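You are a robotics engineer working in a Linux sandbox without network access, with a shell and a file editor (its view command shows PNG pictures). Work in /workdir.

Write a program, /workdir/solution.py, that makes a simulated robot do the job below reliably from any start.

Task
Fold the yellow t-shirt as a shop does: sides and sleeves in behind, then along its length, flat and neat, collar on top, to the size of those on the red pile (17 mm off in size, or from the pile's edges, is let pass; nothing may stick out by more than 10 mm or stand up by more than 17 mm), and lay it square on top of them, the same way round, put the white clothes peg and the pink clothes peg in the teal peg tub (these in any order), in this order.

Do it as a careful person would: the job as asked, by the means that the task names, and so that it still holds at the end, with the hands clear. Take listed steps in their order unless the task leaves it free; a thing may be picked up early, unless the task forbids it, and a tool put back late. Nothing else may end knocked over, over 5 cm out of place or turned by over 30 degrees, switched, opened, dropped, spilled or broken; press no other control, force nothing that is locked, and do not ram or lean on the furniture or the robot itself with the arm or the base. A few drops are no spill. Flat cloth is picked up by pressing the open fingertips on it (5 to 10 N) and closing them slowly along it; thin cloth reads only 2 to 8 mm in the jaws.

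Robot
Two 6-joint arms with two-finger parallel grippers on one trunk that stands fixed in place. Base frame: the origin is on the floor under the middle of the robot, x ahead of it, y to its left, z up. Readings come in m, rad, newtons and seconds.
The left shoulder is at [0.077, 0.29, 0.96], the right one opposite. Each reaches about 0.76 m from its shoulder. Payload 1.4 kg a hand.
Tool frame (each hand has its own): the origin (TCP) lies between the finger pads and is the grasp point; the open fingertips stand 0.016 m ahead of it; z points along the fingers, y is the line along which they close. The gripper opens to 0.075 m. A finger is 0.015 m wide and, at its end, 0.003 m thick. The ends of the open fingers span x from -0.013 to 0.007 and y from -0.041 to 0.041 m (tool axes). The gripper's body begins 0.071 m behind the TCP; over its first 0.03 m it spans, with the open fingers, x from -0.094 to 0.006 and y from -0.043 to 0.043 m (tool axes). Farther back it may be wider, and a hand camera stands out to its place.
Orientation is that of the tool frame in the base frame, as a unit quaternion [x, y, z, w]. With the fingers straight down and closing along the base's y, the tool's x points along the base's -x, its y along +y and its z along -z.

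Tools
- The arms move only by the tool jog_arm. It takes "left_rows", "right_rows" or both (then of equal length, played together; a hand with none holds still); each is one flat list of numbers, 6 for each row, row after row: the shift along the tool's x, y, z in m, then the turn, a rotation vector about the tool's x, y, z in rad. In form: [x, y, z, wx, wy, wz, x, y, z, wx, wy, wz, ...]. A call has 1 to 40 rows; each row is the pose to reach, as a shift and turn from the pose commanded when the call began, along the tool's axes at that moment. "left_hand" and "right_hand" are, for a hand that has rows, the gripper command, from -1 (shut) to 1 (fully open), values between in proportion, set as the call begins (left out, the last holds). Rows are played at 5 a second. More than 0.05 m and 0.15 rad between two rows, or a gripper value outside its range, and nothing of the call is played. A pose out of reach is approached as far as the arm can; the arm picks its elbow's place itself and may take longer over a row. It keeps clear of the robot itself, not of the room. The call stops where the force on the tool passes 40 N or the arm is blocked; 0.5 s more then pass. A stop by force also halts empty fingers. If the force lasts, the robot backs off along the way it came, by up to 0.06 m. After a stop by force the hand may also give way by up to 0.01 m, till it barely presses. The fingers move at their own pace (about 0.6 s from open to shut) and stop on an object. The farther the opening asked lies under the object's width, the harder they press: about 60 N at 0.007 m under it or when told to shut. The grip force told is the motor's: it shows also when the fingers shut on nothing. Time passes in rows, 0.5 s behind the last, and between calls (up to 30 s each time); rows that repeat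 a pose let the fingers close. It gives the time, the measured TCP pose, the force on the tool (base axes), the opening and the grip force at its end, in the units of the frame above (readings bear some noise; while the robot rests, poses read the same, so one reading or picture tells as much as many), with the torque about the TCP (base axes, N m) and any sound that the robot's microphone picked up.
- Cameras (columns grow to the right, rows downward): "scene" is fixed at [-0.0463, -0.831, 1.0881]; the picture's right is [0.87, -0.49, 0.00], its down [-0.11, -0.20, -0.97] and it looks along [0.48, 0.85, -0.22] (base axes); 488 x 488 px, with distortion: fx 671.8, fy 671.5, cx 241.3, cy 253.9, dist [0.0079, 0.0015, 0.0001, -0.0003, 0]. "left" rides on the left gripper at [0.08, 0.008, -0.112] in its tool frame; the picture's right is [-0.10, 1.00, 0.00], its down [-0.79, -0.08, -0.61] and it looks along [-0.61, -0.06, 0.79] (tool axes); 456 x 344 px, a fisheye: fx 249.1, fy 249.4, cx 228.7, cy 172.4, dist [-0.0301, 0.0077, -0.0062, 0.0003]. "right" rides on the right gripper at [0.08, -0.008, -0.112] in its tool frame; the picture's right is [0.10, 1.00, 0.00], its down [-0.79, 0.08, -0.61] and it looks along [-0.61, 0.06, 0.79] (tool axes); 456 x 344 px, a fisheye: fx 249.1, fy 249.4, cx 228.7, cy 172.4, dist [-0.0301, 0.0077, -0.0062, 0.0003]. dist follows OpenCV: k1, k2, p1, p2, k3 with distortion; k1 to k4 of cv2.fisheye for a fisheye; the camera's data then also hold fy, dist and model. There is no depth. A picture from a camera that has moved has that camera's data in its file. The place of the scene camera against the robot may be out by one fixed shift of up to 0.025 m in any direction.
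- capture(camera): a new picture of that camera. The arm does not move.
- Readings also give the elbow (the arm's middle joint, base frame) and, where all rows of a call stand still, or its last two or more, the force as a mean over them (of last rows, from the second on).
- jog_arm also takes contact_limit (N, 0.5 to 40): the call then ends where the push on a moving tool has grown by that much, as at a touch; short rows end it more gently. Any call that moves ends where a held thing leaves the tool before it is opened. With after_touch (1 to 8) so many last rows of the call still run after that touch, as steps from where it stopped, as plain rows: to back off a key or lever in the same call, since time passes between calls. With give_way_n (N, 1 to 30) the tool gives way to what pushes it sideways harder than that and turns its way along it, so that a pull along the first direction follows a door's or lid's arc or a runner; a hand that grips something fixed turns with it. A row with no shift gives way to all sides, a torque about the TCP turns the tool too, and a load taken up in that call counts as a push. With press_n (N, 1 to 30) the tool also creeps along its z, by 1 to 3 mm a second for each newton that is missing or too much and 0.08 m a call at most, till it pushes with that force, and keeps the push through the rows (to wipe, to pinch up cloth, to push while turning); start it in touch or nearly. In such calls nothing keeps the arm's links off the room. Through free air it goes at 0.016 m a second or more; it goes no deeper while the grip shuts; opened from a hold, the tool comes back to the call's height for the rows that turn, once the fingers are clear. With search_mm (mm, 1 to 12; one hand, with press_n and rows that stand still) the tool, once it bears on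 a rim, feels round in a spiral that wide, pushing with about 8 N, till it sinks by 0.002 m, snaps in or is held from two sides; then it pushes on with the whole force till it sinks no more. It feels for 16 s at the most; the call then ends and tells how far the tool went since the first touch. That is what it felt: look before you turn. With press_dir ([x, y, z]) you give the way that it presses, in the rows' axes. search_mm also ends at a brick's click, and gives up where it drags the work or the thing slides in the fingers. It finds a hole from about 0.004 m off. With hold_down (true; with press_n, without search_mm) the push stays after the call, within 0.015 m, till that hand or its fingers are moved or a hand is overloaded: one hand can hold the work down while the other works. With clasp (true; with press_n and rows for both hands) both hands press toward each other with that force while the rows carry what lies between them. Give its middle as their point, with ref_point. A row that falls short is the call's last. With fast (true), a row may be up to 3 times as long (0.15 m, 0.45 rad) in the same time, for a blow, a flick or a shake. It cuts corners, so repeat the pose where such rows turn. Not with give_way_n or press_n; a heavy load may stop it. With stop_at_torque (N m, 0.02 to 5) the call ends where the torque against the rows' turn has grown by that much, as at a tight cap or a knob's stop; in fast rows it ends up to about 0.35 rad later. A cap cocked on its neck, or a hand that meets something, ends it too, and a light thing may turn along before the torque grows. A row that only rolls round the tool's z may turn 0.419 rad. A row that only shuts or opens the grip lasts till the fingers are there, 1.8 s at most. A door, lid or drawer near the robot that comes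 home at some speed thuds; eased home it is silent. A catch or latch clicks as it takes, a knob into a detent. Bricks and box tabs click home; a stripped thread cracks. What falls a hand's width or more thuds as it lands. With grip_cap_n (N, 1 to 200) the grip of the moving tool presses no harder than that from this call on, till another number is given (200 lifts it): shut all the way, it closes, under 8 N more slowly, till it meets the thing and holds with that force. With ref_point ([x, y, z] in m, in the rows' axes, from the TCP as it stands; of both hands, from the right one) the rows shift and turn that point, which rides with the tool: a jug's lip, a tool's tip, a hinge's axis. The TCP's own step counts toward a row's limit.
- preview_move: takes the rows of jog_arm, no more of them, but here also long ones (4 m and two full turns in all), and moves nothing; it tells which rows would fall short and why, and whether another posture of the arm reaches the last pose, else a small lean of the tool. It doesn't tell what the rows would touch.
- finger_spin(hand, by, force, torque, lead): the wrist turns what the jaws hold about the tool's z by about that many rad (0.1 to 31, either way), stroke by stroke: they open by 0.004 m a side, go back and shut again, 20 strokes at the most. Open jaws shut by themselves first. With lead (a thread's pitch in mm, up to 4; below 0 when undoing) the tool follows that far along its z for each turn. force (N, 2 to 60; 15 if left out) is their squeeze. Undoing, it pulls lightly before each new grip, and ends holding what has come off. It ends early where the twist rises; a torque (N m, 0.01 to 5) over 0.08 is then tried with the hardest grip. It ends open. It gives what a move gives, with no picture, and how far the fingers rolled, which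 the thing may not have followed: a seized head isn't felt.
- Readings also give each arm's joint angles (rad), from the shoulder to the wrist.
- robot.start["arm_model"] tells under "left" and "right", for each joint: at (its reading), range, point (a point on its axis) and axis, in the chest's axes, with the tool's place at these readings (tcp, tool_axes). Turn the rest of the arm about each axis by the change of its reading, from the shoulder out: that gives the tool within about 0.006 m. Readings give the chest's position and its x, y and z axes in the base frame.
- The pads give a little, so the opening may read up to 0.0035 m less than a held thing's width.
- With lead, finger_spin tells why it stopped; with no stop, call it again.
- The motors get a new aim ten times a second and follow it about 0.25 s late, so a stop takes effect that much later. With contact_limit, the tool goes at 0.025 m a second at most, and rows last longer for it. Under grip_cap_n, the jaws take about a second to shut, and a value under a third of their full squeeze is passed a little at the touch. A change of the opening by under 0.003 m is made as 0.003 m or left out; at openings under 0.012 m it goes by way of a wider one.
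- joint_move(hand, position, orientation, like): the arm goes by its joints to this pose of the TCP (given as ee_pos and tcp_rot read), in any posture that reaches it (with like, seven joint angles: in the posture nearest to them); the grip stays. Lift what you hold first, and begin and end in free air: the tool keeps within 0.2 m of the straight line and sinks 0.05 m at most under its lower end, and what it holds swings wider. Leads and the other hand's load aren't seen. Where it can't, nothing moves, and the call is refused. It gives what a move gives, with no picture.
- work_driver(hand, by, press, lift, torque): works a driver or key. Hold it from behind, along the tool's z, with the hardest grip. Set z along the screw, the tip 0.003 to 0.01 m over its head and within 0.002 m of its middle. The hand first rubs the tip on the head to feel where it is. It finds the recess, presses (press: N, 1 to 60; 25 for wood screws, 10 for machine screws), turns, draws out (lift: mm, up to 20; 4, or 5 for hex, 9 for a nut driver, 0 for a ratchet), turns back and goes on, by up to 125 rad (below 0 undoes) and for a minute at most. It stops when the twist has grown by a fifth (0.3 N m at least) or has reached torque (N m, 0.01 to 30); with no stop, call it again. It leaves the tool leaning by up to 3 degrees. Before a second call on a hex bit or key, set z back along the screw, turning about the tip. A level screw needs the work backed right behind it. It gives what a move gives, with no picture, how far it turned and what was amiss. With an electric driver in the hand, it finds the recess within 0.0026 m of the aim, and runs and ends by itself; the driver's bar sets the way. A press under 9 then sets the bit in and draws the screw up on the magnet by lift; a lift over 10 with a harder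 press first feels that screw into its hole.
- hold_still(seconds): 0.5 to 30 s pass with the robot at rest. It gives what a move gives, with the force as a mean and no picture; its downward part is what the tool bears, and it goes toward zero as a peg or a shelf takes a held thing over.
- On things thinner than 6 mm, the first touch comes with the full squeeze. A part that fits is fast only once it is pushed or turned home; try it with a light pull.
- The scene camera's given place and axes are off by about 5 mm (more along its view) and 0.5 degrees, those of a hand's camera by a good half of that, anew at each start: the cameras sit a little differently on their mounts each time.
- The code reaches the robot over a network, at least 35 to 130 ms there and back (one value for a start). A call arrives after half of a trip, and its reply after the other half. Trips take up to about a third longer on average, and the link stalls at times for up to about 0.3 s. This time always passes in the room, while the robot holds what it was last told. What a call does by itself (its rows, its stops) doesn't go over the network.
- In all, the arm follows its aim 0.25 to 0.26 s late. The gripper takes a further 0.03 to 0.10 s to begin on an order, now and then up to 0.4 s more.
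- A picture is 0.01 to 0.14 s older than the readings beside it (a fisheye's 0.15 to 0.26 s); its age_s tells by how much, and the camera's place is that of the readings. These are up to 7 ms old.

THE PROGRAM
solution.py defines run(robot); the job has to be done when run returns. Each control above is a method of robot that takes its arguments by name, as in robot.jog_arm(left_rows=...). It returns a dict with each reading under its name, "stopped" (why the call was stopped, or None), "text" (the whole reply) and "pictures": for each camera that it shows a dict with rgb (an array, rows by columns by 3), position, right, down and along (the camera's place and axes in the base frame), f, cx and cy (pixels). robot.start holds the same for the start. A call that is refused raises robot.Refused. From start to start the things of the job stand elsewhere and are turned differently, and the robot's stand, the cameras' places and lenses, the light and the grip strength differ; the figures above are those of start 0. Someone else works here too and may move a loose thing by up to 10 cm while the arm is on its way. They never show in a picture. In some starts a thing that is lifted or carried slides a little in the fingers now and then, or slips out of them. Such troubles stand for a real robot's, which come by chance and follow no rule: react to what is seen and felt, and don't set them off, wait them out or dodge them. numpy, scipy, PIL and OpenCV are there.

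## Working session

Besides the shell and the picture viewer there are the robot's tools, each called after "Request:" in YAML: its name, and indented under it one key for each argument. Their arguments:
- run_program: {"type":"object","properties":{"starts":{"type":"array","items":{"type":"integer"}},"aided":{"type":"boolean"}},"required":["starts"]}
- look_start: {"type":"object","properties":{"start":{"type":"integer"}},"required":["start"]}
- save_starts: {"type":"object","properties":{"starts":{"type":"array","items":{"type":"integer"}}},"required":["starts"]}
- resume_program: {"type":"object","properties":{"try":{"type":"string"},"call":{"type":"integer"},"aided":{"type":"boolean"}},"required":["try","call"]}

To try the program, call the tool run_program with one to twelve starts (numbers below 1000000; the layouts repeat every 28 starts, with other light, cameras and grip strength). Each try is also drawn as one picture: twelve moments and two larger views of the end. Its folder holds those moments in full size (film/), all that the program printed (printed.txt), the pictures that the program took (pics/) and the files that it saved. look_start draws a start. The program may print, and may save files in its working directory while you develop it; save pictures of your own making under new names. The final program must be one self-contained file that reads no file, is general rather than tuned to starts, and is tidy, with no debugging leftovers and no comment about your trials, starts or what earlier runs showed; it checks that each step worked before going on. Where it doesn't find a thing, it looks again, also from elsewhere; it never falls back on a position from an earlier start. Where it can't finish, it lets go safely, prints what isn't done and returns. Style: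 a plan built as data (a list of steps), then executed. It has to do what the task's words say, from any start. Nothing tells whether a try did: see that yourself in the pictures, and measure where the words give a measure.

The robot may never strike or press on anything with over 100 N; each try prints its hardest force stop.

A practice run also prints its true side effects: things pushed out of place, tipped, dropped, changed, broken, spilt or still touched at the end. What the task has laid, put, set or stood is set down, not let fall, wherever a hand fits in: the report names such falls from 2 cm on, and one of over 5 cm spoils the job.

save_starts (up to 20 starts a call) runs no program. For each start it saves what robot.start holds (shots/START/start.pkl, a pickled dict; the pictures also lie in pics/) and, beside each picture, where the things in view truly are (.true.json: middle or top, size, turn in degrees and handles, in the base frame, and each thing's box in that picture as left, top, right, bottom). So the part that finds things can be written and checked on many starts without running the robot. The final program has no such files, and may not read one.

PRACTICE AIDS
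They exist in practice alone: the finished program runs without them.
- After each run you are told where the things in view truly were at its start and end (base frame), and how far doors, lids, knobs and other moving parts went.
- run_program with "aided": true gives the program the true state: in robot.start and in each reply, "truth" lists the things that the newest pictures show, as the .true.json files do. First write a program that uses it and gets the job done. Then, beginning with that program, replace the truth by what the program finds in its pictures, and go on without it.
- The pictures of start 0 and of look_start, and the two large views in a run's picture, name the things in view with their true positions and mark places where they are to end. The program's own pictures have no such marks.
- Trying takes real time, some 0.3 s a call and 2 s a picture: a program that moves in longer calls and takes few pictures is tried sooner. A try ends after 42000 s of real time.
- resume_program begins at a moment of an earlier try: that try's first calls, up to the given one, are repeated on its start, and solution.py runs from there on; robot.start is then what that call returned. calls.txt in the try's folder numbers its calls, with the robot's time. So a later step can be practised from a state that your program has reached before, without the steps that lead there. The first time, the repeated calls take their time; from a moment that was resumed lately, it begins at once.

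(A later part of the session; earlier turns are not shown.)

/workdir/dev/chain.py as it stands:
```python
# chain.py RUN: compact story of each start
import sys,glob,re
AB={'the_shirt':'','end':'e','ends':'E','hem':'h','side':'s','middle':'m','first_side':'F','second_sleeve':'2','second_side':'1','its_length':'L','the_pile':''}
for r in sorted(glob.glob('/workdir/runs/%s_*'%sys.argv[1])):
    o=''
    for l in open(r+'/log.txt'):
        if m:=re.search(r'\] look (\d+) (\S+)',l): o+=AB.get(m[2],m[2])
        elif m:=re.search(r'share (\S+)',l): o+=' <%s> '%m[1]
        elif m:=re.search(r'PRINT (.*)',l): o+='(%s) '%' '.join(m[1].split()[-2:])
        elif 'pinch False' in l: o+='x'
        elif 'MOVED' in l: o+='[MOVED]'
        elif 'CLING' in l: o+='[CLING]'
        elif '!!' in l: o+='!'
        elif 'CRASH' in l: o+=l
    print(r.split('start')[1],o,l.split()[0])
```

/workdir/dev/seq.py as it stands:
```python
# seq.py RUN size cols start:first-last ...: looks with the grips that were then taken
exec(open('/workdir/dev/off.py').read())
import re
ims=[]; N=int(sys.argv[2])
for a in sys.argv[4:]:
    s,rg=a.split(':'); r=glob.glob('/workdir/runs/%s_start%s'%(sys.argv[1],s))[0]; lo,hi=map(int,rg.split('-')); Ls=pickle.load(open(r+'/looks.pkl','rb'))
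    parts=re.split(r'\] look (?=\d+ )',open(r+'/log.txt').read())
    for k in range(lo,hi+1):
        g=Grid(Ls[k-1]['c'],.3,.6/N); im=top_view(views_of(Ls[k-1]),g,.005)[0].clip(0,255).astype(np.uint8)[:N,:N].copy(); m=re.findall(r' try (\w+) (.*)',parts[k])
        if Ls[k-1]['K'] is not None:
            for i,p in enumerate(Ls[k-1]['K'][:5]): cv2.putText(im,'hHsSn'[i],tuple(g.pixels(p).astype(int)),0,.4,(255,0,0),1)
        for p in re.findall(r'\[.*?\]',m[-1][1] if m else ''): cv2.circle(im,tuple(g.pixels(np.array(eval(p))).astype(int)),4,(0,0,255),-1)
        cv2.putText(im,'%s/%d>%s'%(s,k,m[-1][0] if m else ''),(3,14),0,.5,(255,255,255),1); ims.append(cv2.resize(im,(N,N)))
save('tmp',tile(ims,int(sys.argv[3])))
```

View /workdir/pics/tmp.png

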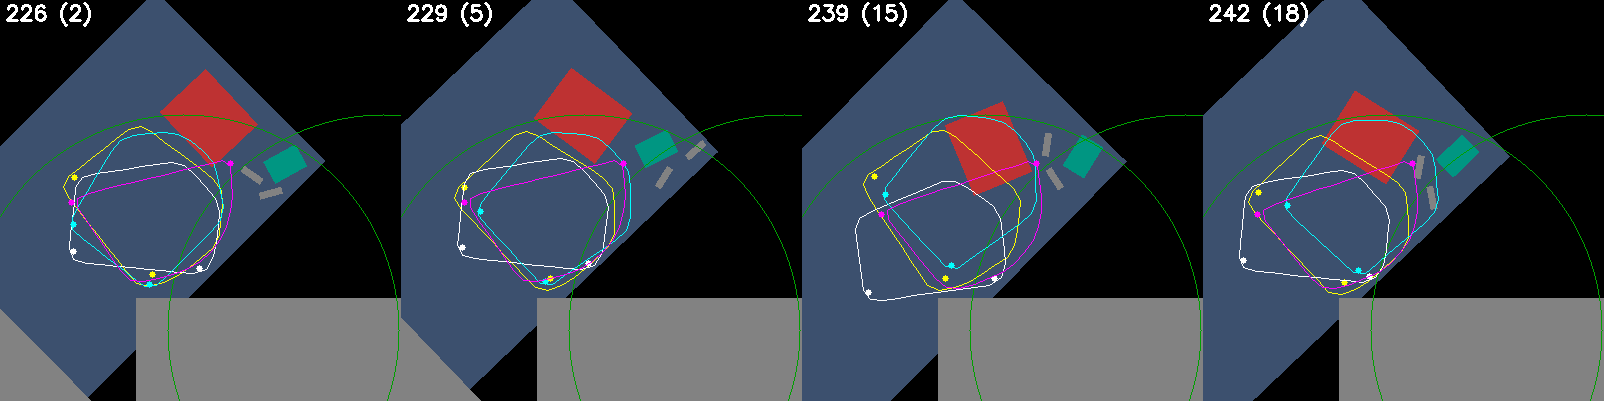

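```bash
cd /workdir && cat src/e_planner.py src/h_hands.py; grep -n "class Arm" -A75 src/a_geometry.py src/c_motion.py | cut -d- -f3- | head -110
```

```text
# ---------------------------------------------------------------- planning the arms' postures

BALLS = np.array([0.02, 0.03, 0.03, 0.05, 0.038, 0.027, 0.016, 0.048, 0.046, 0.06, 0.048, 0.045, 0.05, 0.04, 0.04, 0.04])
TRANSIT_ROWS, HOVER_HEIGHTS, HOVER_ASIDE = 7, (0.085, 0.05, 0.025, 0.01), (0.06, 0.025, 0.0, 0.0)
TOUCH_ROW = TRANSIT_ROWS + len(HOVER_HEIGHTS)
OPEN_ROW, HOLD_ROW = TOUCH_ROW + 1, TOUCH_ROW + 2


def bodies(base, q):
    """For many postures at once: the fingertips, the tool's y and z axes, and the centres of the arm's BALLS."""
    swing, lift, bend, tilt, yaw, roll = np.moveaxis(q[..., None], -2, 0)
    out = np.concatenate([np.cos(swing), np.sin(swing), 0 * swing], -1)
    side = out[..., [1, 0, 2]] * [-1, 1, 0]

    def ray(angle):
        return np.sin(angle) * out + np.cos(angle) * UP

    elbow = base + SHOULDER * out + UPPER_ARM * ray(lift)
    knuckle = elbow + FOREARM * ray(lift + bend + FOREARM_BEND)
    back, ahead, under = -ray(lift + bend), ray(lift + bend + tilt), ray(lift + bend + tilt + np.pi / 2)
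    wrist = knuckle + WRIST * ahead
    across, z = np.cos(yaw) * side + np.sin(yaw) * ahead, np.cos(yaw) * ahead - np.sin(yaw) * side
    x, y = np.cos(roll) * under + np.sin(roll) * across, np.cos(roll) * across - np.sin(roll) * under
    tip = wrist + TIP[0] * x + TIP[2] * z
    roots = tip - 0.03 * x - 0.07 * z
    return tip, y, z, np.stack([
        tip - 0.008 * x - 0.035 * z, roots + 0.033 * y, roots - 0.033 * y, wrist + 0.082 * z, wrist + 0.04 * z,
        tip + 0.08 * x - 0.13 * z, tip + 0.035 * x - 0.13 * z, wrist, wrist - 0.045 * under, knuckle,
        knuckle + 0.08 * back, knuckle + 0.16 * back, knuckle + 0.24 * back,
        *(base + share * (elbow - base) for share in (0.25, 0.5, 0.75))], -2)


class Block:
    """An upright box that the arms keep clear of."""

    def __init__(self, centre, turn, half, top):
        self.centre, self.turn, self.half, self.top = np.asarray(centre, float), turn, np.asarray(half, float), top

    def beyond(self, places):
        return abs((np.asarray(places)[..., :2] - self.centre) @ rot_z(self.turn)[:2, :2]) - self.half

    def gap(self, places):
        """Signed distance of places (x, y) or points (x, y, z)."""
        over = self.beyond(places)
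        if np.shape(places)[-1] == 3:
            over = np.concatenate([over, places[..., 2:] - self.top], -1)
        return norm(np.maximum(over, 0)) + np.minimum(over.max(-1), 0)


TRUNK = [Block((0.0, 0.0), 0.0, (0.158, 0.445), 0.897), Block((0.0, 0.0), 0.0, (0.03, 0.03), 2.0)]


class Grasp:
    """How the open fingers take hold, and the `least` that they then hold.

    They touch down with `force`, `slide` on over the table, and shut while the hand moves on by `scoop`. To let go they
    open by `release`. The hand gives other things a `berth`.
    """

    def __init__(self, opening, force, least, release, scoop=0.0, slide=0.0, berth=0.012):
        self.opening, self.force, self.least, self.release = opening, force, least, release
        self.scoop, self.slide, self.berth = scoop, slide, berth


class Way:
    """Where a hand's fingertips are to be row by row, the direction in which they close, and their lean that way.

    `twist`, `tilt` and `slack` say by how much the closing, the pointing and the place may comfortably be off.
    """

    def __init__(self, places, closing, twist, lean=0.0, tilt=0.8, slack=0.001):
        self.places = np.array(places, float)
        self.closing, self.twist, self.lean, self.tilt, self.slack = (np.broadcast_to(v, len(self.places)).astype(float)
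                                                                      for v in (closing, twist, lean, tilt, slack))
        self.pointing = np.c_[(heading(self.closing) * np.sin(self.lean)).T, -np.cos(self.lean)]

    @classmethod
    def like(cls, places, tool, slack):
        """A way on which the hand keeps this orientation."""
        way = cls(places, angle_of(np.cross(UP, tool[:, 0]) if abs(tool[2, 1]) > 0.7 else tool[:, 1]), 0.2, 0.0, 0.3, slack)
        way.pointing[:] = tool[:, 2]
        return way

    def with_approach(self, grasp, side):
        """The way with an approach before it that comes down from the arm's own `side`."""
        first, inward = np.r_[np.zeros(HOLD_ROW, int), :len(self.places)], heading(self.closing[0])
        way = Way(*(v[first] for v in (self.places, self.closing, self.twist, self.lean, self.tilt, self.slack)))
        way.places[:HOLD_ROW] -= grasp.scoop * np.r_[inward * np.cos(self.lean[0]), np.sin(self.lean[0])]
        way.places[:OPEN_ROW, :2] -= grasp.slide * inward
        way.places[:TOUCH_ROW, 2] += np.r_[[0.15] * TRANSIT_ROWS, HOVER_HEIGHTS]
        way.places[TRANSIT_ROWS:TOUCH_ROW, 1] += side * np.array(HOVER_ASIDE)
        way.slack[TRANSIT_ROWS:TOUCH_ROW] += 0.2 * np.array(HOVER_ASIDE)
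        way.twist[:TRANSIT_ROWS] = way.tilt[:TRANSIT_ROWS] = way.slack[:TRANSIT_ROWS] = 9.0
        return way


class Course:
    """Joint tracks along the hands' ways that keep within the joints' ranges and clear of everything.

    With a `grasp`, they begin with the approach that it needs.
    """

    def __init__(self, ways, blocks, grasp=None):
        self.arms, self.blocks, self.grasp = list(ways), blocks, grasp
        self.ways = [way.with_approach(grasp, arm.sign * (len(ways) - 1)) if grasp else way for arm, way in ways.items()]
        self.length, self.row = len(self.ways[0].places), HOLD_ROW if grasp else 0
        rows = np.arange(self.length)[:, None]
        self.transit = (rows < TRANSIT_ROWS) & bool(grasp)
        self.berth = np.r_[0.012, 0.012, [grasp.berth if grasp else 0.012] * 7] + 0.02 * self.transit
        self.level = (rows == TOUCH_ROW) & bool(grasp and not grasp.slide)
        self.pressing = self.level & bool(grasp and grasp.force)
        self.start = np.concatenate([arm.aim + arm.joint_error(arm.aim) for arm in self.arms])
        self.idle = [bodies(arm.partner.base, arm.partner.aim)[3] for arm in self.arms]
        guesses = itertools.product(*(self.guesses(arm, way) for arm, way in zip(self.arms, self.ways)))
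        rough = min((self.improve(np.hstack(guess), 7) for guess in guesses), key=lambda result: result[0])
        self.cost, q = self.improve(rough[1], 25)
        jumps = np.diff(q[self.row:], axis=0, prepend=q[[self.row]] if grasp else self.start[None])
        self.fault = max(abs(self.strains(q)[0]).max(), abs(jumps).max() / 0.12)
        self.sound = self.fault < 5
        self.tracks = {arm: np.array([row - arm.joint_error(row) for row in q[:, 6 * i:6 * i + 6]])
                       for i, arm in enumerate(self.arms)}

    def part(self, rows):
        return {arm: np.array([np.interp(rows, np.arange(self.length), joint) for joint in track.T]).T
                for arm, track in self.tracks.items()}

    def guesses(self, arm, way):
        bearings = np.unwrap([arm.bearing(p) for p in way.places])
        rolls = np.unwrap(bearings + np.pi / 2 - way.closing, period=np.pi) * (way.twist.min() < 3)
        wanted = (rolls.max() + rolls.min()) / 2 if self.grasp else rolls[0] - arm.aim[5]
        rolls -= np.pi * np.round(wanted / np.pi)
        other = rolls - np.pi * np.sign(rolls.mean() + 1e-9)
        leans = np.clip((arm.distance(way.places) - 0.42) * 3, 0, 1.3) + 3 * np.maximum(way.places[:, 2] - 0.95, 0)
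        options = [rolls] + [other] * bool(self.grasp and abs(other).max() < 2.4)
        if way.lean.min() > 1.2:
            sides = (-1, 1) if self.grasp else np.sign(arm.aimed_pose()[1][2:, 1])
            bearings, leans, options = way.closing, way.lean, np.outer(sides, np.full(self.length, np.pi / 2))
        if not self.grasp:
            yield np.tile(arm.aim, (self.length, 1))
        for option in options:
            q = np.array([inverse(arm.base, p, tool_frame(bearing, min(lean, 1.7), roll))
                          for p, bearing, lean, roll in zip(way.places, bearings, leans, np.clip(option, -1.9, 1.9))])
            if self.grasp:
                q[:TRANSIT_ROWS] = np.linspace(arm.aim, q[0], TRANSIT_ROWS + 1)[1:]
            yield np.clip(q, JOINT_LOW + 0.1, JOINT_HIGH)

    def strains(self, q):
        """What must hold and what is only wished for, each scaled so that 1 is slight."""
        musts, wishes, balls = [], [], []
        for i, (arm, way) in enumerate(zip(self.arms, self.ways)):
            joints = q[..., 6 * i:6 * i + 6]
            read = joints - arm.error[:6]
            tip, y, z, centres = bodies(arm.base + arm.error[22:25], joints)
            balls.append(np.stack([centres, bodies(arm.base, read)[3]]))
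            hand = balls[-1][..., 1:10, :]
            gaps = [block.gap(hand[0]) - self.berth for block in self.blocks] + [block.gap(hand[1]) - 0.032 for block in TRUNK]
            gaps = np.min(gaps + [hand[0][..., 2] - TABLE - 0.002, norm(hand[1] - arm.base) - 0.082], 0) - BALLS[1:10]
            musts += [(tip - way.places) / way.slack[:, None], np.minimum(gaps, 0) / 0.002,
                      np.maximum(TABLE + 0.1 - tip[..., 2:], 0) * self.transit / 0.005,
                      (read - np.clip(read, JOINT_LOW, JOINT_HIGH)) / 0.005, y[..., 2:] * self.level / 0.015,
                      np.maximum(z[..., 2:] + 0.69, 0) * self.pressing / 0.01,
                      np.maximum(0.85 - read[..., 2:3], 0) * self.pressing / 0.06]
            astray = y[..., 0] * np.sin(way.closing) - y[..., 1] * np.cos(way.closing)
            wishes += [np.stack([astray, 0.7 * (y * way.pointing).sum(-1)], -1) / way.twist[:, None],
                       (z - way.pointing) / way.tilt[:, None], np.maximum(1.2 - read[..., 2:3], 0) / 0.35]
        one, other = (balls + self.idle)[:2]
        gaps = (norm(one[..., None, :] - other[..., None, :, :]) - BALLS - BALLS[:, None]).min((0, -1))
        musts.append(np.maximum(0.028 + 0.05 * self.transit - gaps, 0) / 0.002)
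        wishes.append(np.maximum(0.06 - gaps, 0) / 0.03)
        return np.concatenate(musts, -1), np.concatenate(wishes, -1)

    def improve(self, q, rounds):
        """Damped Gauss-Newton on the strains and on the tracks' roughness."""
        count, width = q.shape
        stiffness, damping = 0.2**-2, 30.0

        def cost_of(track):
            steps = np.diff(track, axis=0, prepend=self.start[None])
            return sum((part**2).sum() for part in self.strains(track)) + stiffness * (steps**2).sum()

        cost = cost_of(q)
        for _ in range(rounds):
            strain = np.concatenate(self.strains(q + 1e-5 * np.eye(width + 1, width, -1)[:, None]), -1)
            change = ((strain[1:] - strain[0]) * 1e5).transpose(1, 0, 2)
            steps = np.diff(q, axis=0, prepend=self.start[None], append=q[-1:])
            slope = (change @ strain[0][..., None])[..., 0] - stiffness * np.diff(steps, axis=0)
            squares, bands = change @ change.transpose(0, 2, 1), np.zeros((width + 1, count, width))
            for k in range(width):
                bands[k, :, :width - k] = np.diagonal(squares, k, 1, 2)
            bands[width] = -stiffness
            diagonal = bands[0] + stiffness * np.r_[[2] * (count - 1), 1][:, None]
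            for _ in range(6):
                bands[0] = diagonal + damping
                trial = q - solveh_banded(bands.reshape(width + 1, -1), slope.ravel(), lower=True).reshape(q.shape)
                gain = cost - cost_of(trial)
                damping *= 0.4 if gain > 0 else 8
                if gain > 0:
                    q, cost = trial, cost - gain
                    break
            if gain < 0.02:
                break
        return cost, q


# ---------------------------------------------------------------- taking hold and letting go

HOLDS_CLOTH = 0.0008
PINCH = Grasp(0.036, 7.0, HOLDS_CLOTH, 0.018, scoop=0.018, berth=0.028)
WIDE_PINCH = Grasp(0.052, 7.0, 0.0014, 0.028, scoop=0.026, berth=0.024)


def worry(margin, scale=0.02):
    """A cost that is 1 with no margin left and fades as the margin grows."""
    return np.logaddexp(0, -margin / scale)**2 / np.log(2)**2


def station(place, height, closing, twist, lean=0.0, tilt=0.8):
    return (*place, height, closing, twist, lean, tilt)


def ways_through(stations, step):
    """Ways through stations (x, y, height, closing, twist, lean, tilt); all hands pass their n-th station together."""
    stations = {arm: np.array(rows, float) for arm, rows in stations.items()}
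    lengths = np.max([norm(np.diff(rows * [1, 1, 1, 0.06, 0, 0.08, 0], axis=0)) for rows in stations.values()], 0)
    along = np.r_[0, np.cumsum((lengths + 1e-6) / step)]
    marks = np.linspace(0, along[-1], int(np.ceil(along[-1])) + 1)
    ways = {}
    for arm, rows in stations.items():
        x, y, height, closing, twist, lean, tilt = (np.interp(marks, along, column) for column in rows.T)
        ways[arm] = Way(np.c_[x, y, TABLE + height], closing, twist, lean, tilt)
    return ways


class Hands:
    """Pinches, carries and lets go."""

    def __init__(self, rig, scene):
        self.rig, self.scene = rig, scene

    def plan(self, options, grasp=PINCH, but=None):
        """The course for the first of these sets of ways that the arms can follow, or None."""
        self.rig.rest(*self.rig.arms)
        for ways in options:
            course = Course(ways, self.scene.blocks(but), grasp)
            if course.sound and (but or self.clears_pegs(course)) and self.rig.allows(course.tracks):
                return course
        return None

    def clears_pegs(self, course):
        spread = 0.0 if course.grasp.slide else course.grasp.opening / 2
        return all(min(peg.gap(way.places).min(), peg.gap(way.places[TOUCH_ROW]) - spread) > 0.012
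                   for name, peg in self.scene.things.items() if name in PEGS for way in course.ways)

    def take(self, course):
        """Sets the open fingertips down, presses and shuts them; True if each hand then holds enough."""
        rig, arms, grasp = self.rig, course.arms, course.grasp
        self.scene.shirt_views = []
        slide = np.linspace(TOUCH_ROW, OPEN_ROW, 1 + round(grasp.slide / 0.008))
        descent = np.r_[TRANSIT_ROWS + 1:OPEN_ROW, TOUCH_ROW, slide]
        pushes = grasp.force * np.r_[np.zeros(len(HOVER_HEIGHTS)), 0.4, np.ones(len(slide))]
        press = 0.0 if grasp.slide else grasp.force
        if (rig.play(course.part(np.r_[:TRANSIT_ROWS + 1]), dict.fromkeys(arms, grasp.opening))
                and rig.play(course.part(descent), push=pushes)
                and rig.play(course.part([OPEN_ROW + 0.5]), dict.fromkeys(arms, grasp.opening / 2), press)
                and rig.play(course.part([HOLD_ROW] * 2), dict.fromkeys(arms, 0.0), press)
                and min(arm.width for arm in arms) >= grasp.least):
            for arm in arms:
                arm.holding = True
            return True
        self.let_go(arms, grasp.opening, grasp.slide)
        return False

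    def advance(self, course, row):
        """Plays the course forward or backward to this row; False if the robot broke off."""
        rows = np.linspace(course.row, row, abs(row - course.row) + 1).round().astype(int)
        arrived = len(rows) == 1 or self.rig.play(course.part(rows[1:]))
        off = sum(norm(track - arm.read) for arm, track in course.part(rows).items())
        course.row = row if arrived else rows[off.argmin()]
        return arrived

    def follow(self, course, row=-1):
        """Goes on along the course as long as all hands hold; True if they still do at this row."""
        for _ in range(3):
            arrived = self.advance(course, row % course.length)
            if min(arm.width for arm in course.arms) < HOLDS_CLOTH:
                break
            if arrived:
                return True
        return False

    def set_down(self, course):
        """Takes whatever is still held to the end of the course, and lets go there."""
        any(self.advance(course, course.length - 1) for _ in range(3))
        self.let_go(course.arms, course.grasp.release, course.grasp.slide, [way.pointing[-1] for way in course.ways])

    def let_go(self, arms, opening, slide=0.0, pointings=(-UP, -UP)):
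        """Opens the fingers and draws them out: level by `slide`, along themselves, up and apart.

        Fingers that lean against their wanted `pointings` lie over the cloth; they leave forward and so turn it out.
        """
        ways = {}
        for arm, wanted in zip(arms, pointings):
            arm.holding, (p, tool) = False, arm.aimed_pose()
            out = unit(UP - wanted) if tool[:2, 2] @ wanted[:2] < -0.1 else -tool[:, 2]
            level = p - np.outer(np.r_[0, 0, 0.015:slide:0.015], unit(tool[:, 2] * [1, 1, 0]))
            away = level[-1] + np.outer([0.006, 0.02, 0.04, 0.05, 0.05], out) * (0.4 if slide else 1.0)
            away += np.c_[np.zeros(5), np.multiply([0, 0, 0, 0.02, 0.06], arm.sign * (len(arms) - 1)),
                          [0, 0.002, 0.015, 0.05, 0.07]]
            ways[arm] = Way.like(np.r_[level, away], tool, np.r_[[0.001] * len(level), 0.002, 0.003, 0.005, 0.01, 0.015])
        self.rig.play(Course(ways, self.scene.blocks(*PEGS)).tracks, dict.fromkeys(arms, opening))
        for arm in arms:
            if not arm.in_step:
                self.rig.recover(arm)
        self.rig.grip(dict.fromkeys(arms, 0.0), 2)
        for arm in [arm for arm in arms if arm.width > HOLDS_CLOTH]:
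            self.shake_off(arm)

    def shake_off(self, arm):
        """Shakes the open fingers, ever higher up, till neither their width nor the camera tells of cloth on them."""
        self.rig.rest(arm.partner)
        place = arm.aimed_pose()[0][:2]
        for height in (0.15, 0.22, 0.3, 0.3, 0.3):
            place = arm.within_reach(place, height + 0.15)
            q = np.clip(arm.joints_for(above(place, height), tool_frame(arm.bearing(place), 0.5)), JOINT_LOW, JOINT_HIGH)
            self.rig.swing({arm: q}, {arm: JAW_OPEN})
            self.rig.play({arm: q + np.outer([1, 1, -1, -1] * 3 + [0], (0.0, 0.06, 0.0, 0.0, 0.12, 0.15))})
            view = self.rig.view_from(arm, np.maximum(q - (0, 0, 0, 1.0, 0, 0), JOINT_LOW))
            if arm.width < HOLDS_CLOTH and Colours(view.image()).shirt[AT_FINGERTIPS].mean() < 0.03:
                return
        raise Trouble("the shirt clings to the fingers")


src/a_geometry.py:157:class Arm:
    """One arm: its calibration, and where it has been told to go."""

    # joint offsets, camera shift, camera turn, sag, backlash, base shift
    ERROR_SPREAD = np.r_[[0.02] * 3, [0.05] * 3, [0.004] * 3, [0.006] * 3, [0.002] * 4, [0.002] * 6, [0.004] * 3]

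    def __init__(self, side, start):
        self.side = side
        self.sign = 1 if side == "left" else -1
        self.base = BASES[side]
        self.error = np.zeros(len(self.ERROR_SPREAD))
        self.way = np.zeros(6)
        self.jaw = JAW_OPEN
        self.in_step = self.holding = False
        self.partner = None
        self.update(start)
        self.aim = self.read.copy()
        self.command = self.read.copy()
        picture = start["pictures"][side]
        p, tool = forward(self.base, self.read)
        self.lens = Lens(picture)
        self.mount = tool.T @ (np.array(picture["position"]) - p), tool.T @ camera_axes(picture)

    def update(self, reply):
        j = reply[self.side + "_joint angles"]
        s = -self.sign
        self.read = np.array([s * j[0], j[1], j[3], j[4], s * (j[5] - np.pi / 2), s * j[6]])
        self.width = reply[self.side + "_grip_width"]

    def joint_error(self, q):
        sag = np.r_[0, self.error[12:16], 0]
        return self.error[:6] + sag * gravity_load(*skeleton(self.base, q))

    def pose_at(self, q, way=0.0):
        """The true pose that goes with the readings q."""
        return forward(self.base + self.error[22:25], q + self.joint_error(q) + self.error[16:22] * way)

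    def pose(self):
        return self.pose_at(self.read, self.way)

    def aimed_pose(self):
        return self.pose_at(self.aim)

    def joints_for(self, p, tool):
        q = inverse(self.base + self.error[22:25], p, tool)
        return q - self.joint_error(q)

    def camera_at(self, q, way=0.0):
        p, tool = self.pose_at(q, way)
        return p + tool @ (self.mount[0] + self.error[6:9]), tool @ rot_of(self.error[9:12]) @ self.mount[1]

    def bearing(self, p):
        return angle_of((np.asarray(p)[..., :2] - self.base[:2]).T)

    def distance(self, p):
        return norm(np.asarray(p)[..., :2] - self.base[:2])

    def spare_reach(self, places, height):
        """Roughly how much farther the fingertips could go."""
        return 0.77 - np.hypot(self.distance(places) - SHOULDER, (TABLE + height - self.base[2]) * 1.1)

    def spare_pinch(self, places, closing, twist):
        """The same with both fingertips on the table, closing within `twist` of a direction."""
        askew = abs(wrap(closing - self.bearing(places) - np.pi / 2, np.pi))
        return 0.52 + 0.13 * np.cos(np.maximum(askew - twist, 0)) - self.distance(places)

    def within_reach(self, place, height):
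        return place + unit(self.base[:2] - place) * max(0.015 - self.spare_reach(place, height), 0)

    def rest_joints(self):
        return np.array([0.65 * self.sign, -0.3, 1.5, 1.4, 0.0, 0.0])
```

```bash
cd /workdir && for r in 050 052 054; do python3 dev/chain.py $r; done; cat dev/hooks.py | head -150
```

```text
176 eEhssF22L(the pile) (wall)  [2097|559|c359]
177 eeeEhssF22L(the pile) (be seen) (the tub)  [2549|620|c415]
180 eEsssF22Lx(the shirt) x(the shirt) x(the shirt) exE(wall)  [2034|599|c393]
182 xeeEsssF(lies twisted) eEeEs(wall)  [2055|566|c352]
184 eeeEexEEeEhss(wall)  [2018|539|c342]
185 eeeEeEsseEsF22L(the pile) (wall)  [2713|705|c431]
188 eeeeeeEhsF(folded neatly) sF(folded neatly) (wall)  [2062|561|c335]
189 eEhssF22L[MOVED](Done.)  [1837|573|c370]
190 eEhseeEssssF22L[MOVED](the pile) (wall)  [2687|772|c472]
191 e!xEeEssF22L(pile's size) (wall)  [2190|560|c360]
192 eEsF(folded neatly) s(lies twisted) eeEeeEe(wall)  [2023|592|c356]
193 eEhssF(folded neatly) s(lies twisted) eEhssF22L(pile's size) (wall)  [2407|657|c398]
196 eEhssss(lies twisted) eEhsF(folded neatly) sF(lies twisted) eEhsF22L(the pile) (wall)  [3706|953|c550]
197 xeEhssF22L(pile's size) eeEeEhss(lies twisted) eeeEe(wall)  [3724|910|c530]
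198 eExhexeeeEsF22L <1.62> (pile's size) meEeEeE(wall)  [3763|848|c523]
199 eEhssF22L <0.91> (stands up) meEeEssF(lies twisted) eEeE(wall)  [3685|907|c537]
200 !eEhssF22L <0.74> (shirt DEV) meEexEEeEhsx(the shirt) FF22L <1.21> (pile's size) (wall)  [4441|994|c619]
201 xeEhxeeEeE!xheEexEEeEs(lies twisted) eEsF(lies twisted) eE!!xe(wall)  [3768|929|c548]
202 eExheEeEssF(folded neatly) sF22L[MOVED][MOVED] <1.55> (sticks out) mexEEsF22L <0.64> (Done.)  [4565|1064|c644]
203 eEhssF22L <0.65> (shirt DEV) meeeeeEssF(lies twisted) (wall)  [3653|793|c476]
207 eeEeEssF22L <0.97> (pile's edges) meEeEsss(lies twisted) e(wall)  [3609|813|c504]
208 xeEhssF22L! <1.32> (pile's edges) meEseEsee(wall)  [3670|842|c498]
210 eeEeEssF(lies twisted) eEeEeEsF22L <1.01> (pile's size) m(wall)  [3737|824|c492]
211 eEs!F(lies twisted) exExEEeeEeeeexEEssx(the shirt) F(lies twisted) [MOVED]xeeEs(wall)  [3631|839|c526]
212 eeEseEsF22L <1.08> (pile's edges) meeeeeeE(wall)  [3707|804|c494]
213 eEeEseEssF22L <0.75> [MOVED](Done.)  [2817|635|c410]
214 eEeEeEseExeeEexEexEeEseEe(wall)  [3647|826|c484]
215 eEhsF22L <1.03> (stands up) meEeEss(lies twisted) eEhsF22L <0.97> (pile's edges) (wall)  [4234|1019|c599]
216 xeExssF22L <1.04> (pile's edges) meEeEeEeEe(wall)  [3615|841|c487]
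217 eeEhsF22L <0.73> (shirt DEV) meEeEeeEe(wall)  [3645|770|c469]
218 eEhs(of reach) s(of reach) s(of reach) eeEs(of reach) s(of reach) s(of reach) eeEhs[MOVED]s(of reach) ss(lies twisted) e(wall)  [3657|916|c512]
219 eEeEeEeEeEhssF22L <1.03> (stands up) m(wall)  [3654|818|c474]
220 xeEeEeEhsF22L <0.98> (pile's edges) meEsF22L <0.56> (Done.)  [3930|963|c593]
226 exEeEeEeEeEssF22L <2.53> (pile's size) me(wall)  [3646|819|c502]
229 eEseEeEeEhexEeEeEsF22(of reach) exE(wall)  [3674|859|c501]
239 eeeExehmeEseEss(of reach) s(of reach) sx(the shirt) F(lies twisted) eeE(wall)  [3671|788|c478]
import os, time, pickle, builtins, traceback
START = int(os.getcwd().split('start')[-1].split('_')[0]) if 'start' in os.getcwd() else -1
class Spy:
    def __init__(s, robot):
        s.r = robot; s.start = robot.start; s.Refused = robot.Refused; s.calls = 0
        if 'arm_model' not in s.start or s.start.get('time_s', 1) > 0:
            s.start = robot.hold_still(seconds=.5); s.start['pictures'] = {c: robot.capture(camera=c)['pictures'][c] for c in ('left', 'right')}; s.calls = 3
        s.last = s.start; s.truth = {}; s.t0 = time.time(); s.f = open('log.txt', 'w'); s.see(robot.start)
    def see(s, r):
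        for t in r.get('truth', [])[::-1]:
            if 'centre' in t and not (t['name'].startswith('folded') and t['centre'][2] < .76) and 'brass' not in t['name']:
                o = s.truth.get(t['name']); s.truth[t['name']] = t
                if o and t['name'].endswith(('red t-shirt', 'tub')) and np.linalg.norm(np.subtract(o['centre'], t['centre'])) > .004: s.log('   MOVED', t['name'], o['centre'], t['centre'])
    def log(s, *a):
        builtins.print('[%.0f|%.0f|c%d]' % (time.time() - s.t0, s.last['time_s'], s.calls), *[np.round(x, 4 if isinstance(x, float) else 3).tolist() if isinstance(x, (np.ndarray, float)) else x for x in a], file=s.f, flush=True)
    def __getattr__(s, n):
        def f(**k):
            r = getattr(s.r, n)(**k); s.see(r); s.calls += 1
            if 'time_s' in r:
                s.last = r
                extra = [l for l in r['text'].split('\n') if not l.startswith(('left_', 'right_', 'chest', 'time_s', 'stops so')) and 'joints allow' not in l]
                if extra or r['stopped']: s.log('   !!', n, [e[:150] for e in extra], *[np.round(r[a + q], 2).tolist() for a in ('left', 'right') if a in (r['stopped'] or '') for q in ('_ft_force', '_joint angles')])
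            elif n == 'preview_move' and 'every' not in r['text']: s.log('   ??', r['text'][:170])
            return r
        return f
def save(name, img): cv2.imwrite(name + '.png', np.clip(img[..., ::-1], 0, 255).astype(np.uint8))
```

```bash
cd /workdir && python3 dev/seq.py 054 266 6 214:2-13 219:2-13
```

```text
(no output)
```

View /workdir/pics/tmp.png

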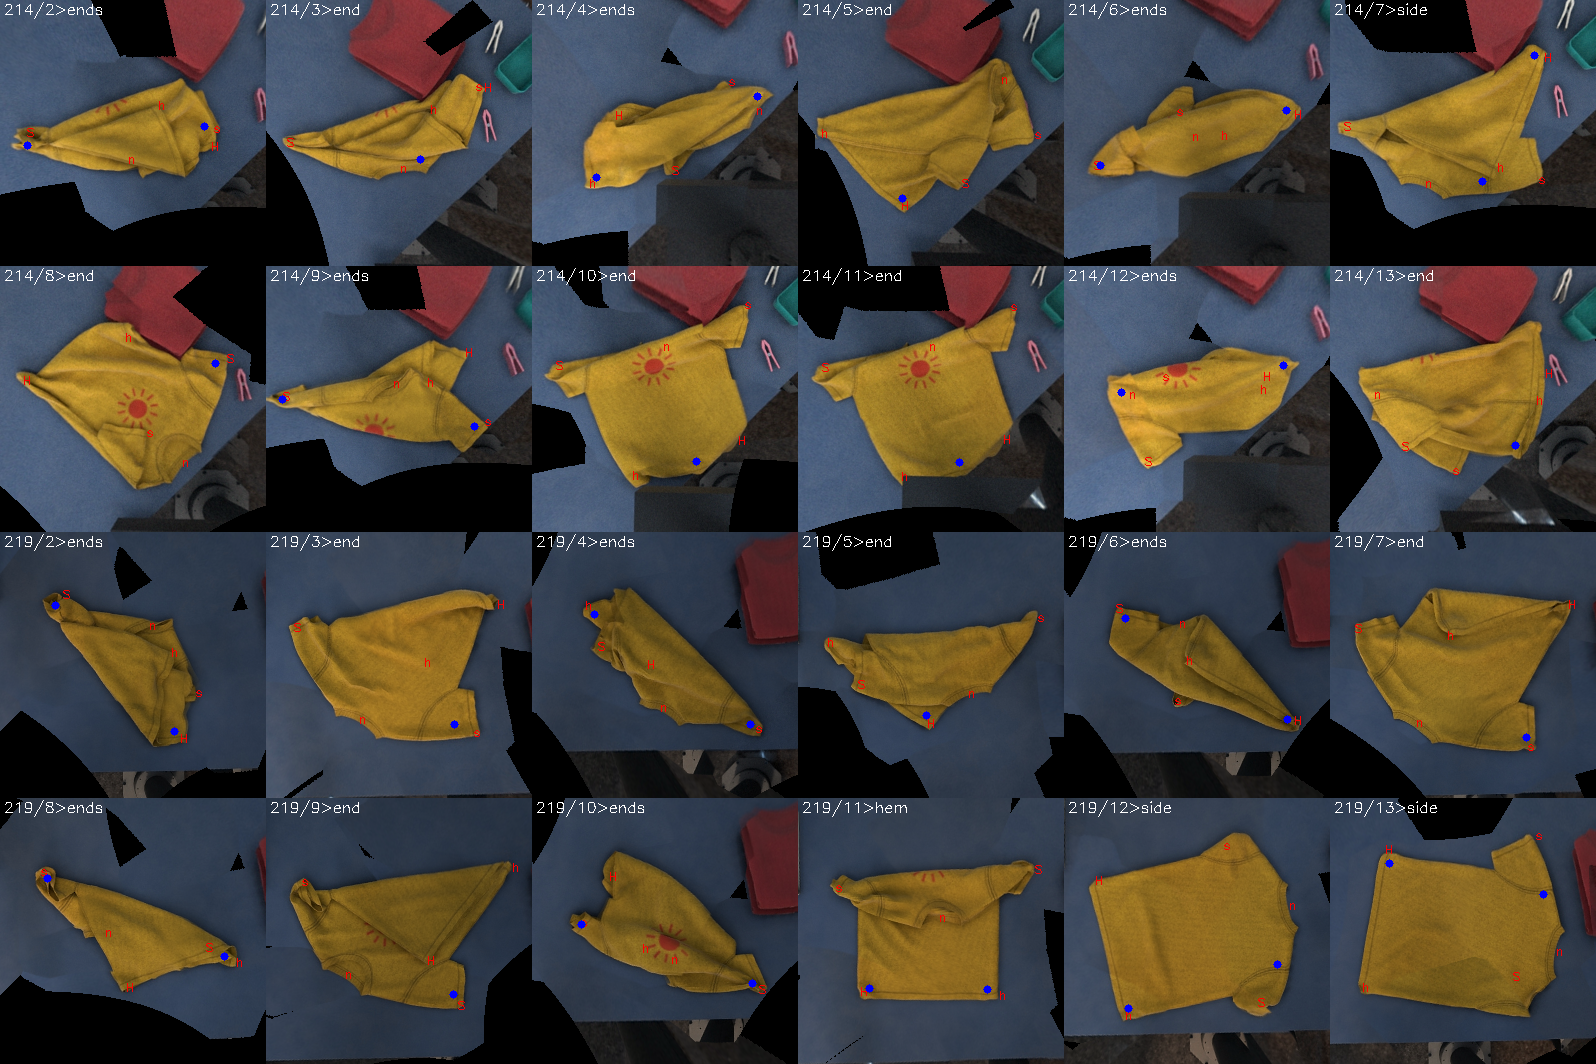

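```bash
cd /workdir && python3 dev/seq.py 055 266 6 248:3-32
```

```text
Traceback (most recent call last):
  File "/workdir/dev/seq.py", line 9, in <module>
    g=Grid(Ls[k-1]['c'],.3,.6/N); im=top_view(views_of(Ls[k-1]),g,.005)[0].clip(0,255).astype(np.uint8)[:N,:N].copy(); m=re.findall(r' try (\w+) (.*)',parts[k])
           ~~^^^^^
IndexError: list index out of range
```

View /workdir/pics/tmp.png

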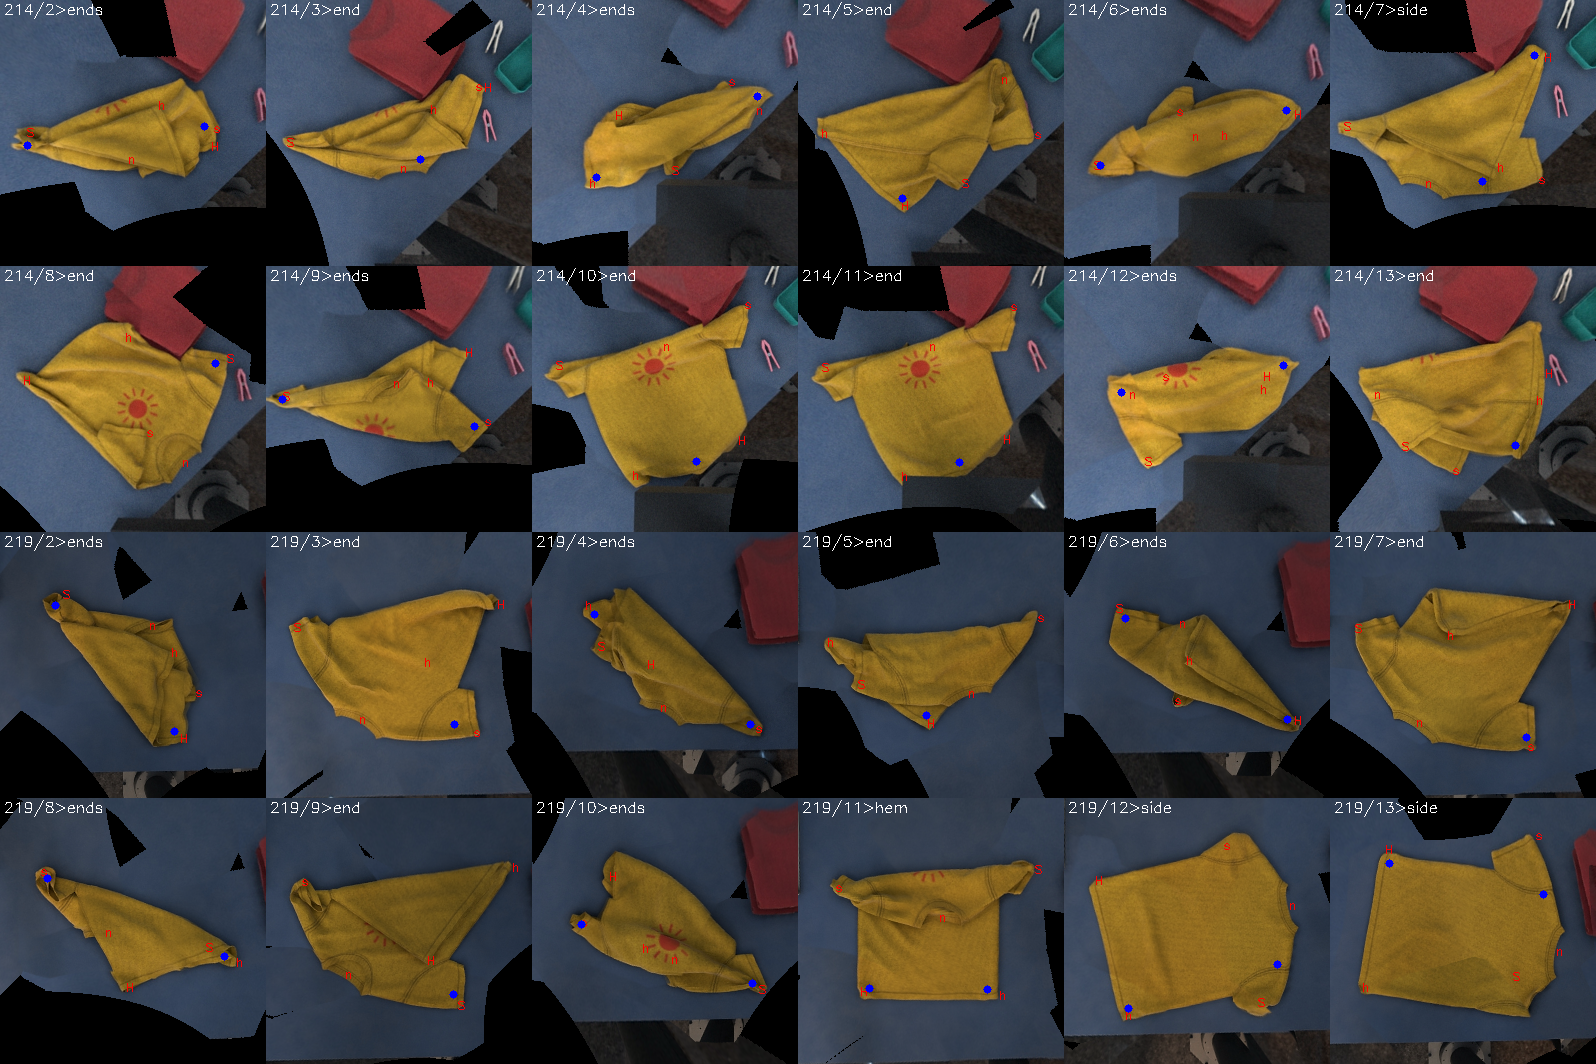

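```bash
cd /workdir && sed -i 's/for k in range(lo,hi+1):/for k in range(lo,min(hi,len(Ls))+1):/' dev/seq.py && python3 dev/seq.py 055 266 6 248:3-26 && grep -A7 "look 2[01] " runs/055_start248/log.txt | cut -c1-200
```

```text
[3367|788|c447] look 20 end 0.048 [0.526, 0.236] h56
[3368|788|c447]   pose [0.207, 0.355] 4.54  [0.94, 0.31, 0.11, 0.24]
[3368|788|c447]  try end [0.418, 0.118]
[3372|788|c447]   lay [0.625, 0.425] 1.12
[3375|793|c448]   course l 54 44 0.9 
[3409|799|c453]   pinch True [3.0] [[-7.0, -3.0, 2.0]]
[3485|808|c454]   follow True [2.8] [[-2.0, -3.0, 1.0]]
[3485|808|c454]   open from [2.8]
[3508|818|c462] look 21 end 0.061 [0.529, 0.203] h53
[3508|818|c462]   pose [0.618, 0.192] 1.54  [0.0, 0.05, 0.22, 0.37]
[3508|818|c462]  try end [0.47, 0.06]
[3511|818|c462]   lay [0.625, 0.425] 1.12
[3513|823|c463]   course l 54 53 0.9 
[3545|830|c468]   pinch True [3.2] [[-2.0, -4.0, 1.0]]
[3640|838|c469]   follow True [3.0] [[-1.0, -2.0, 4.0]]
[3640|838|c469]   open from [3.0]
```

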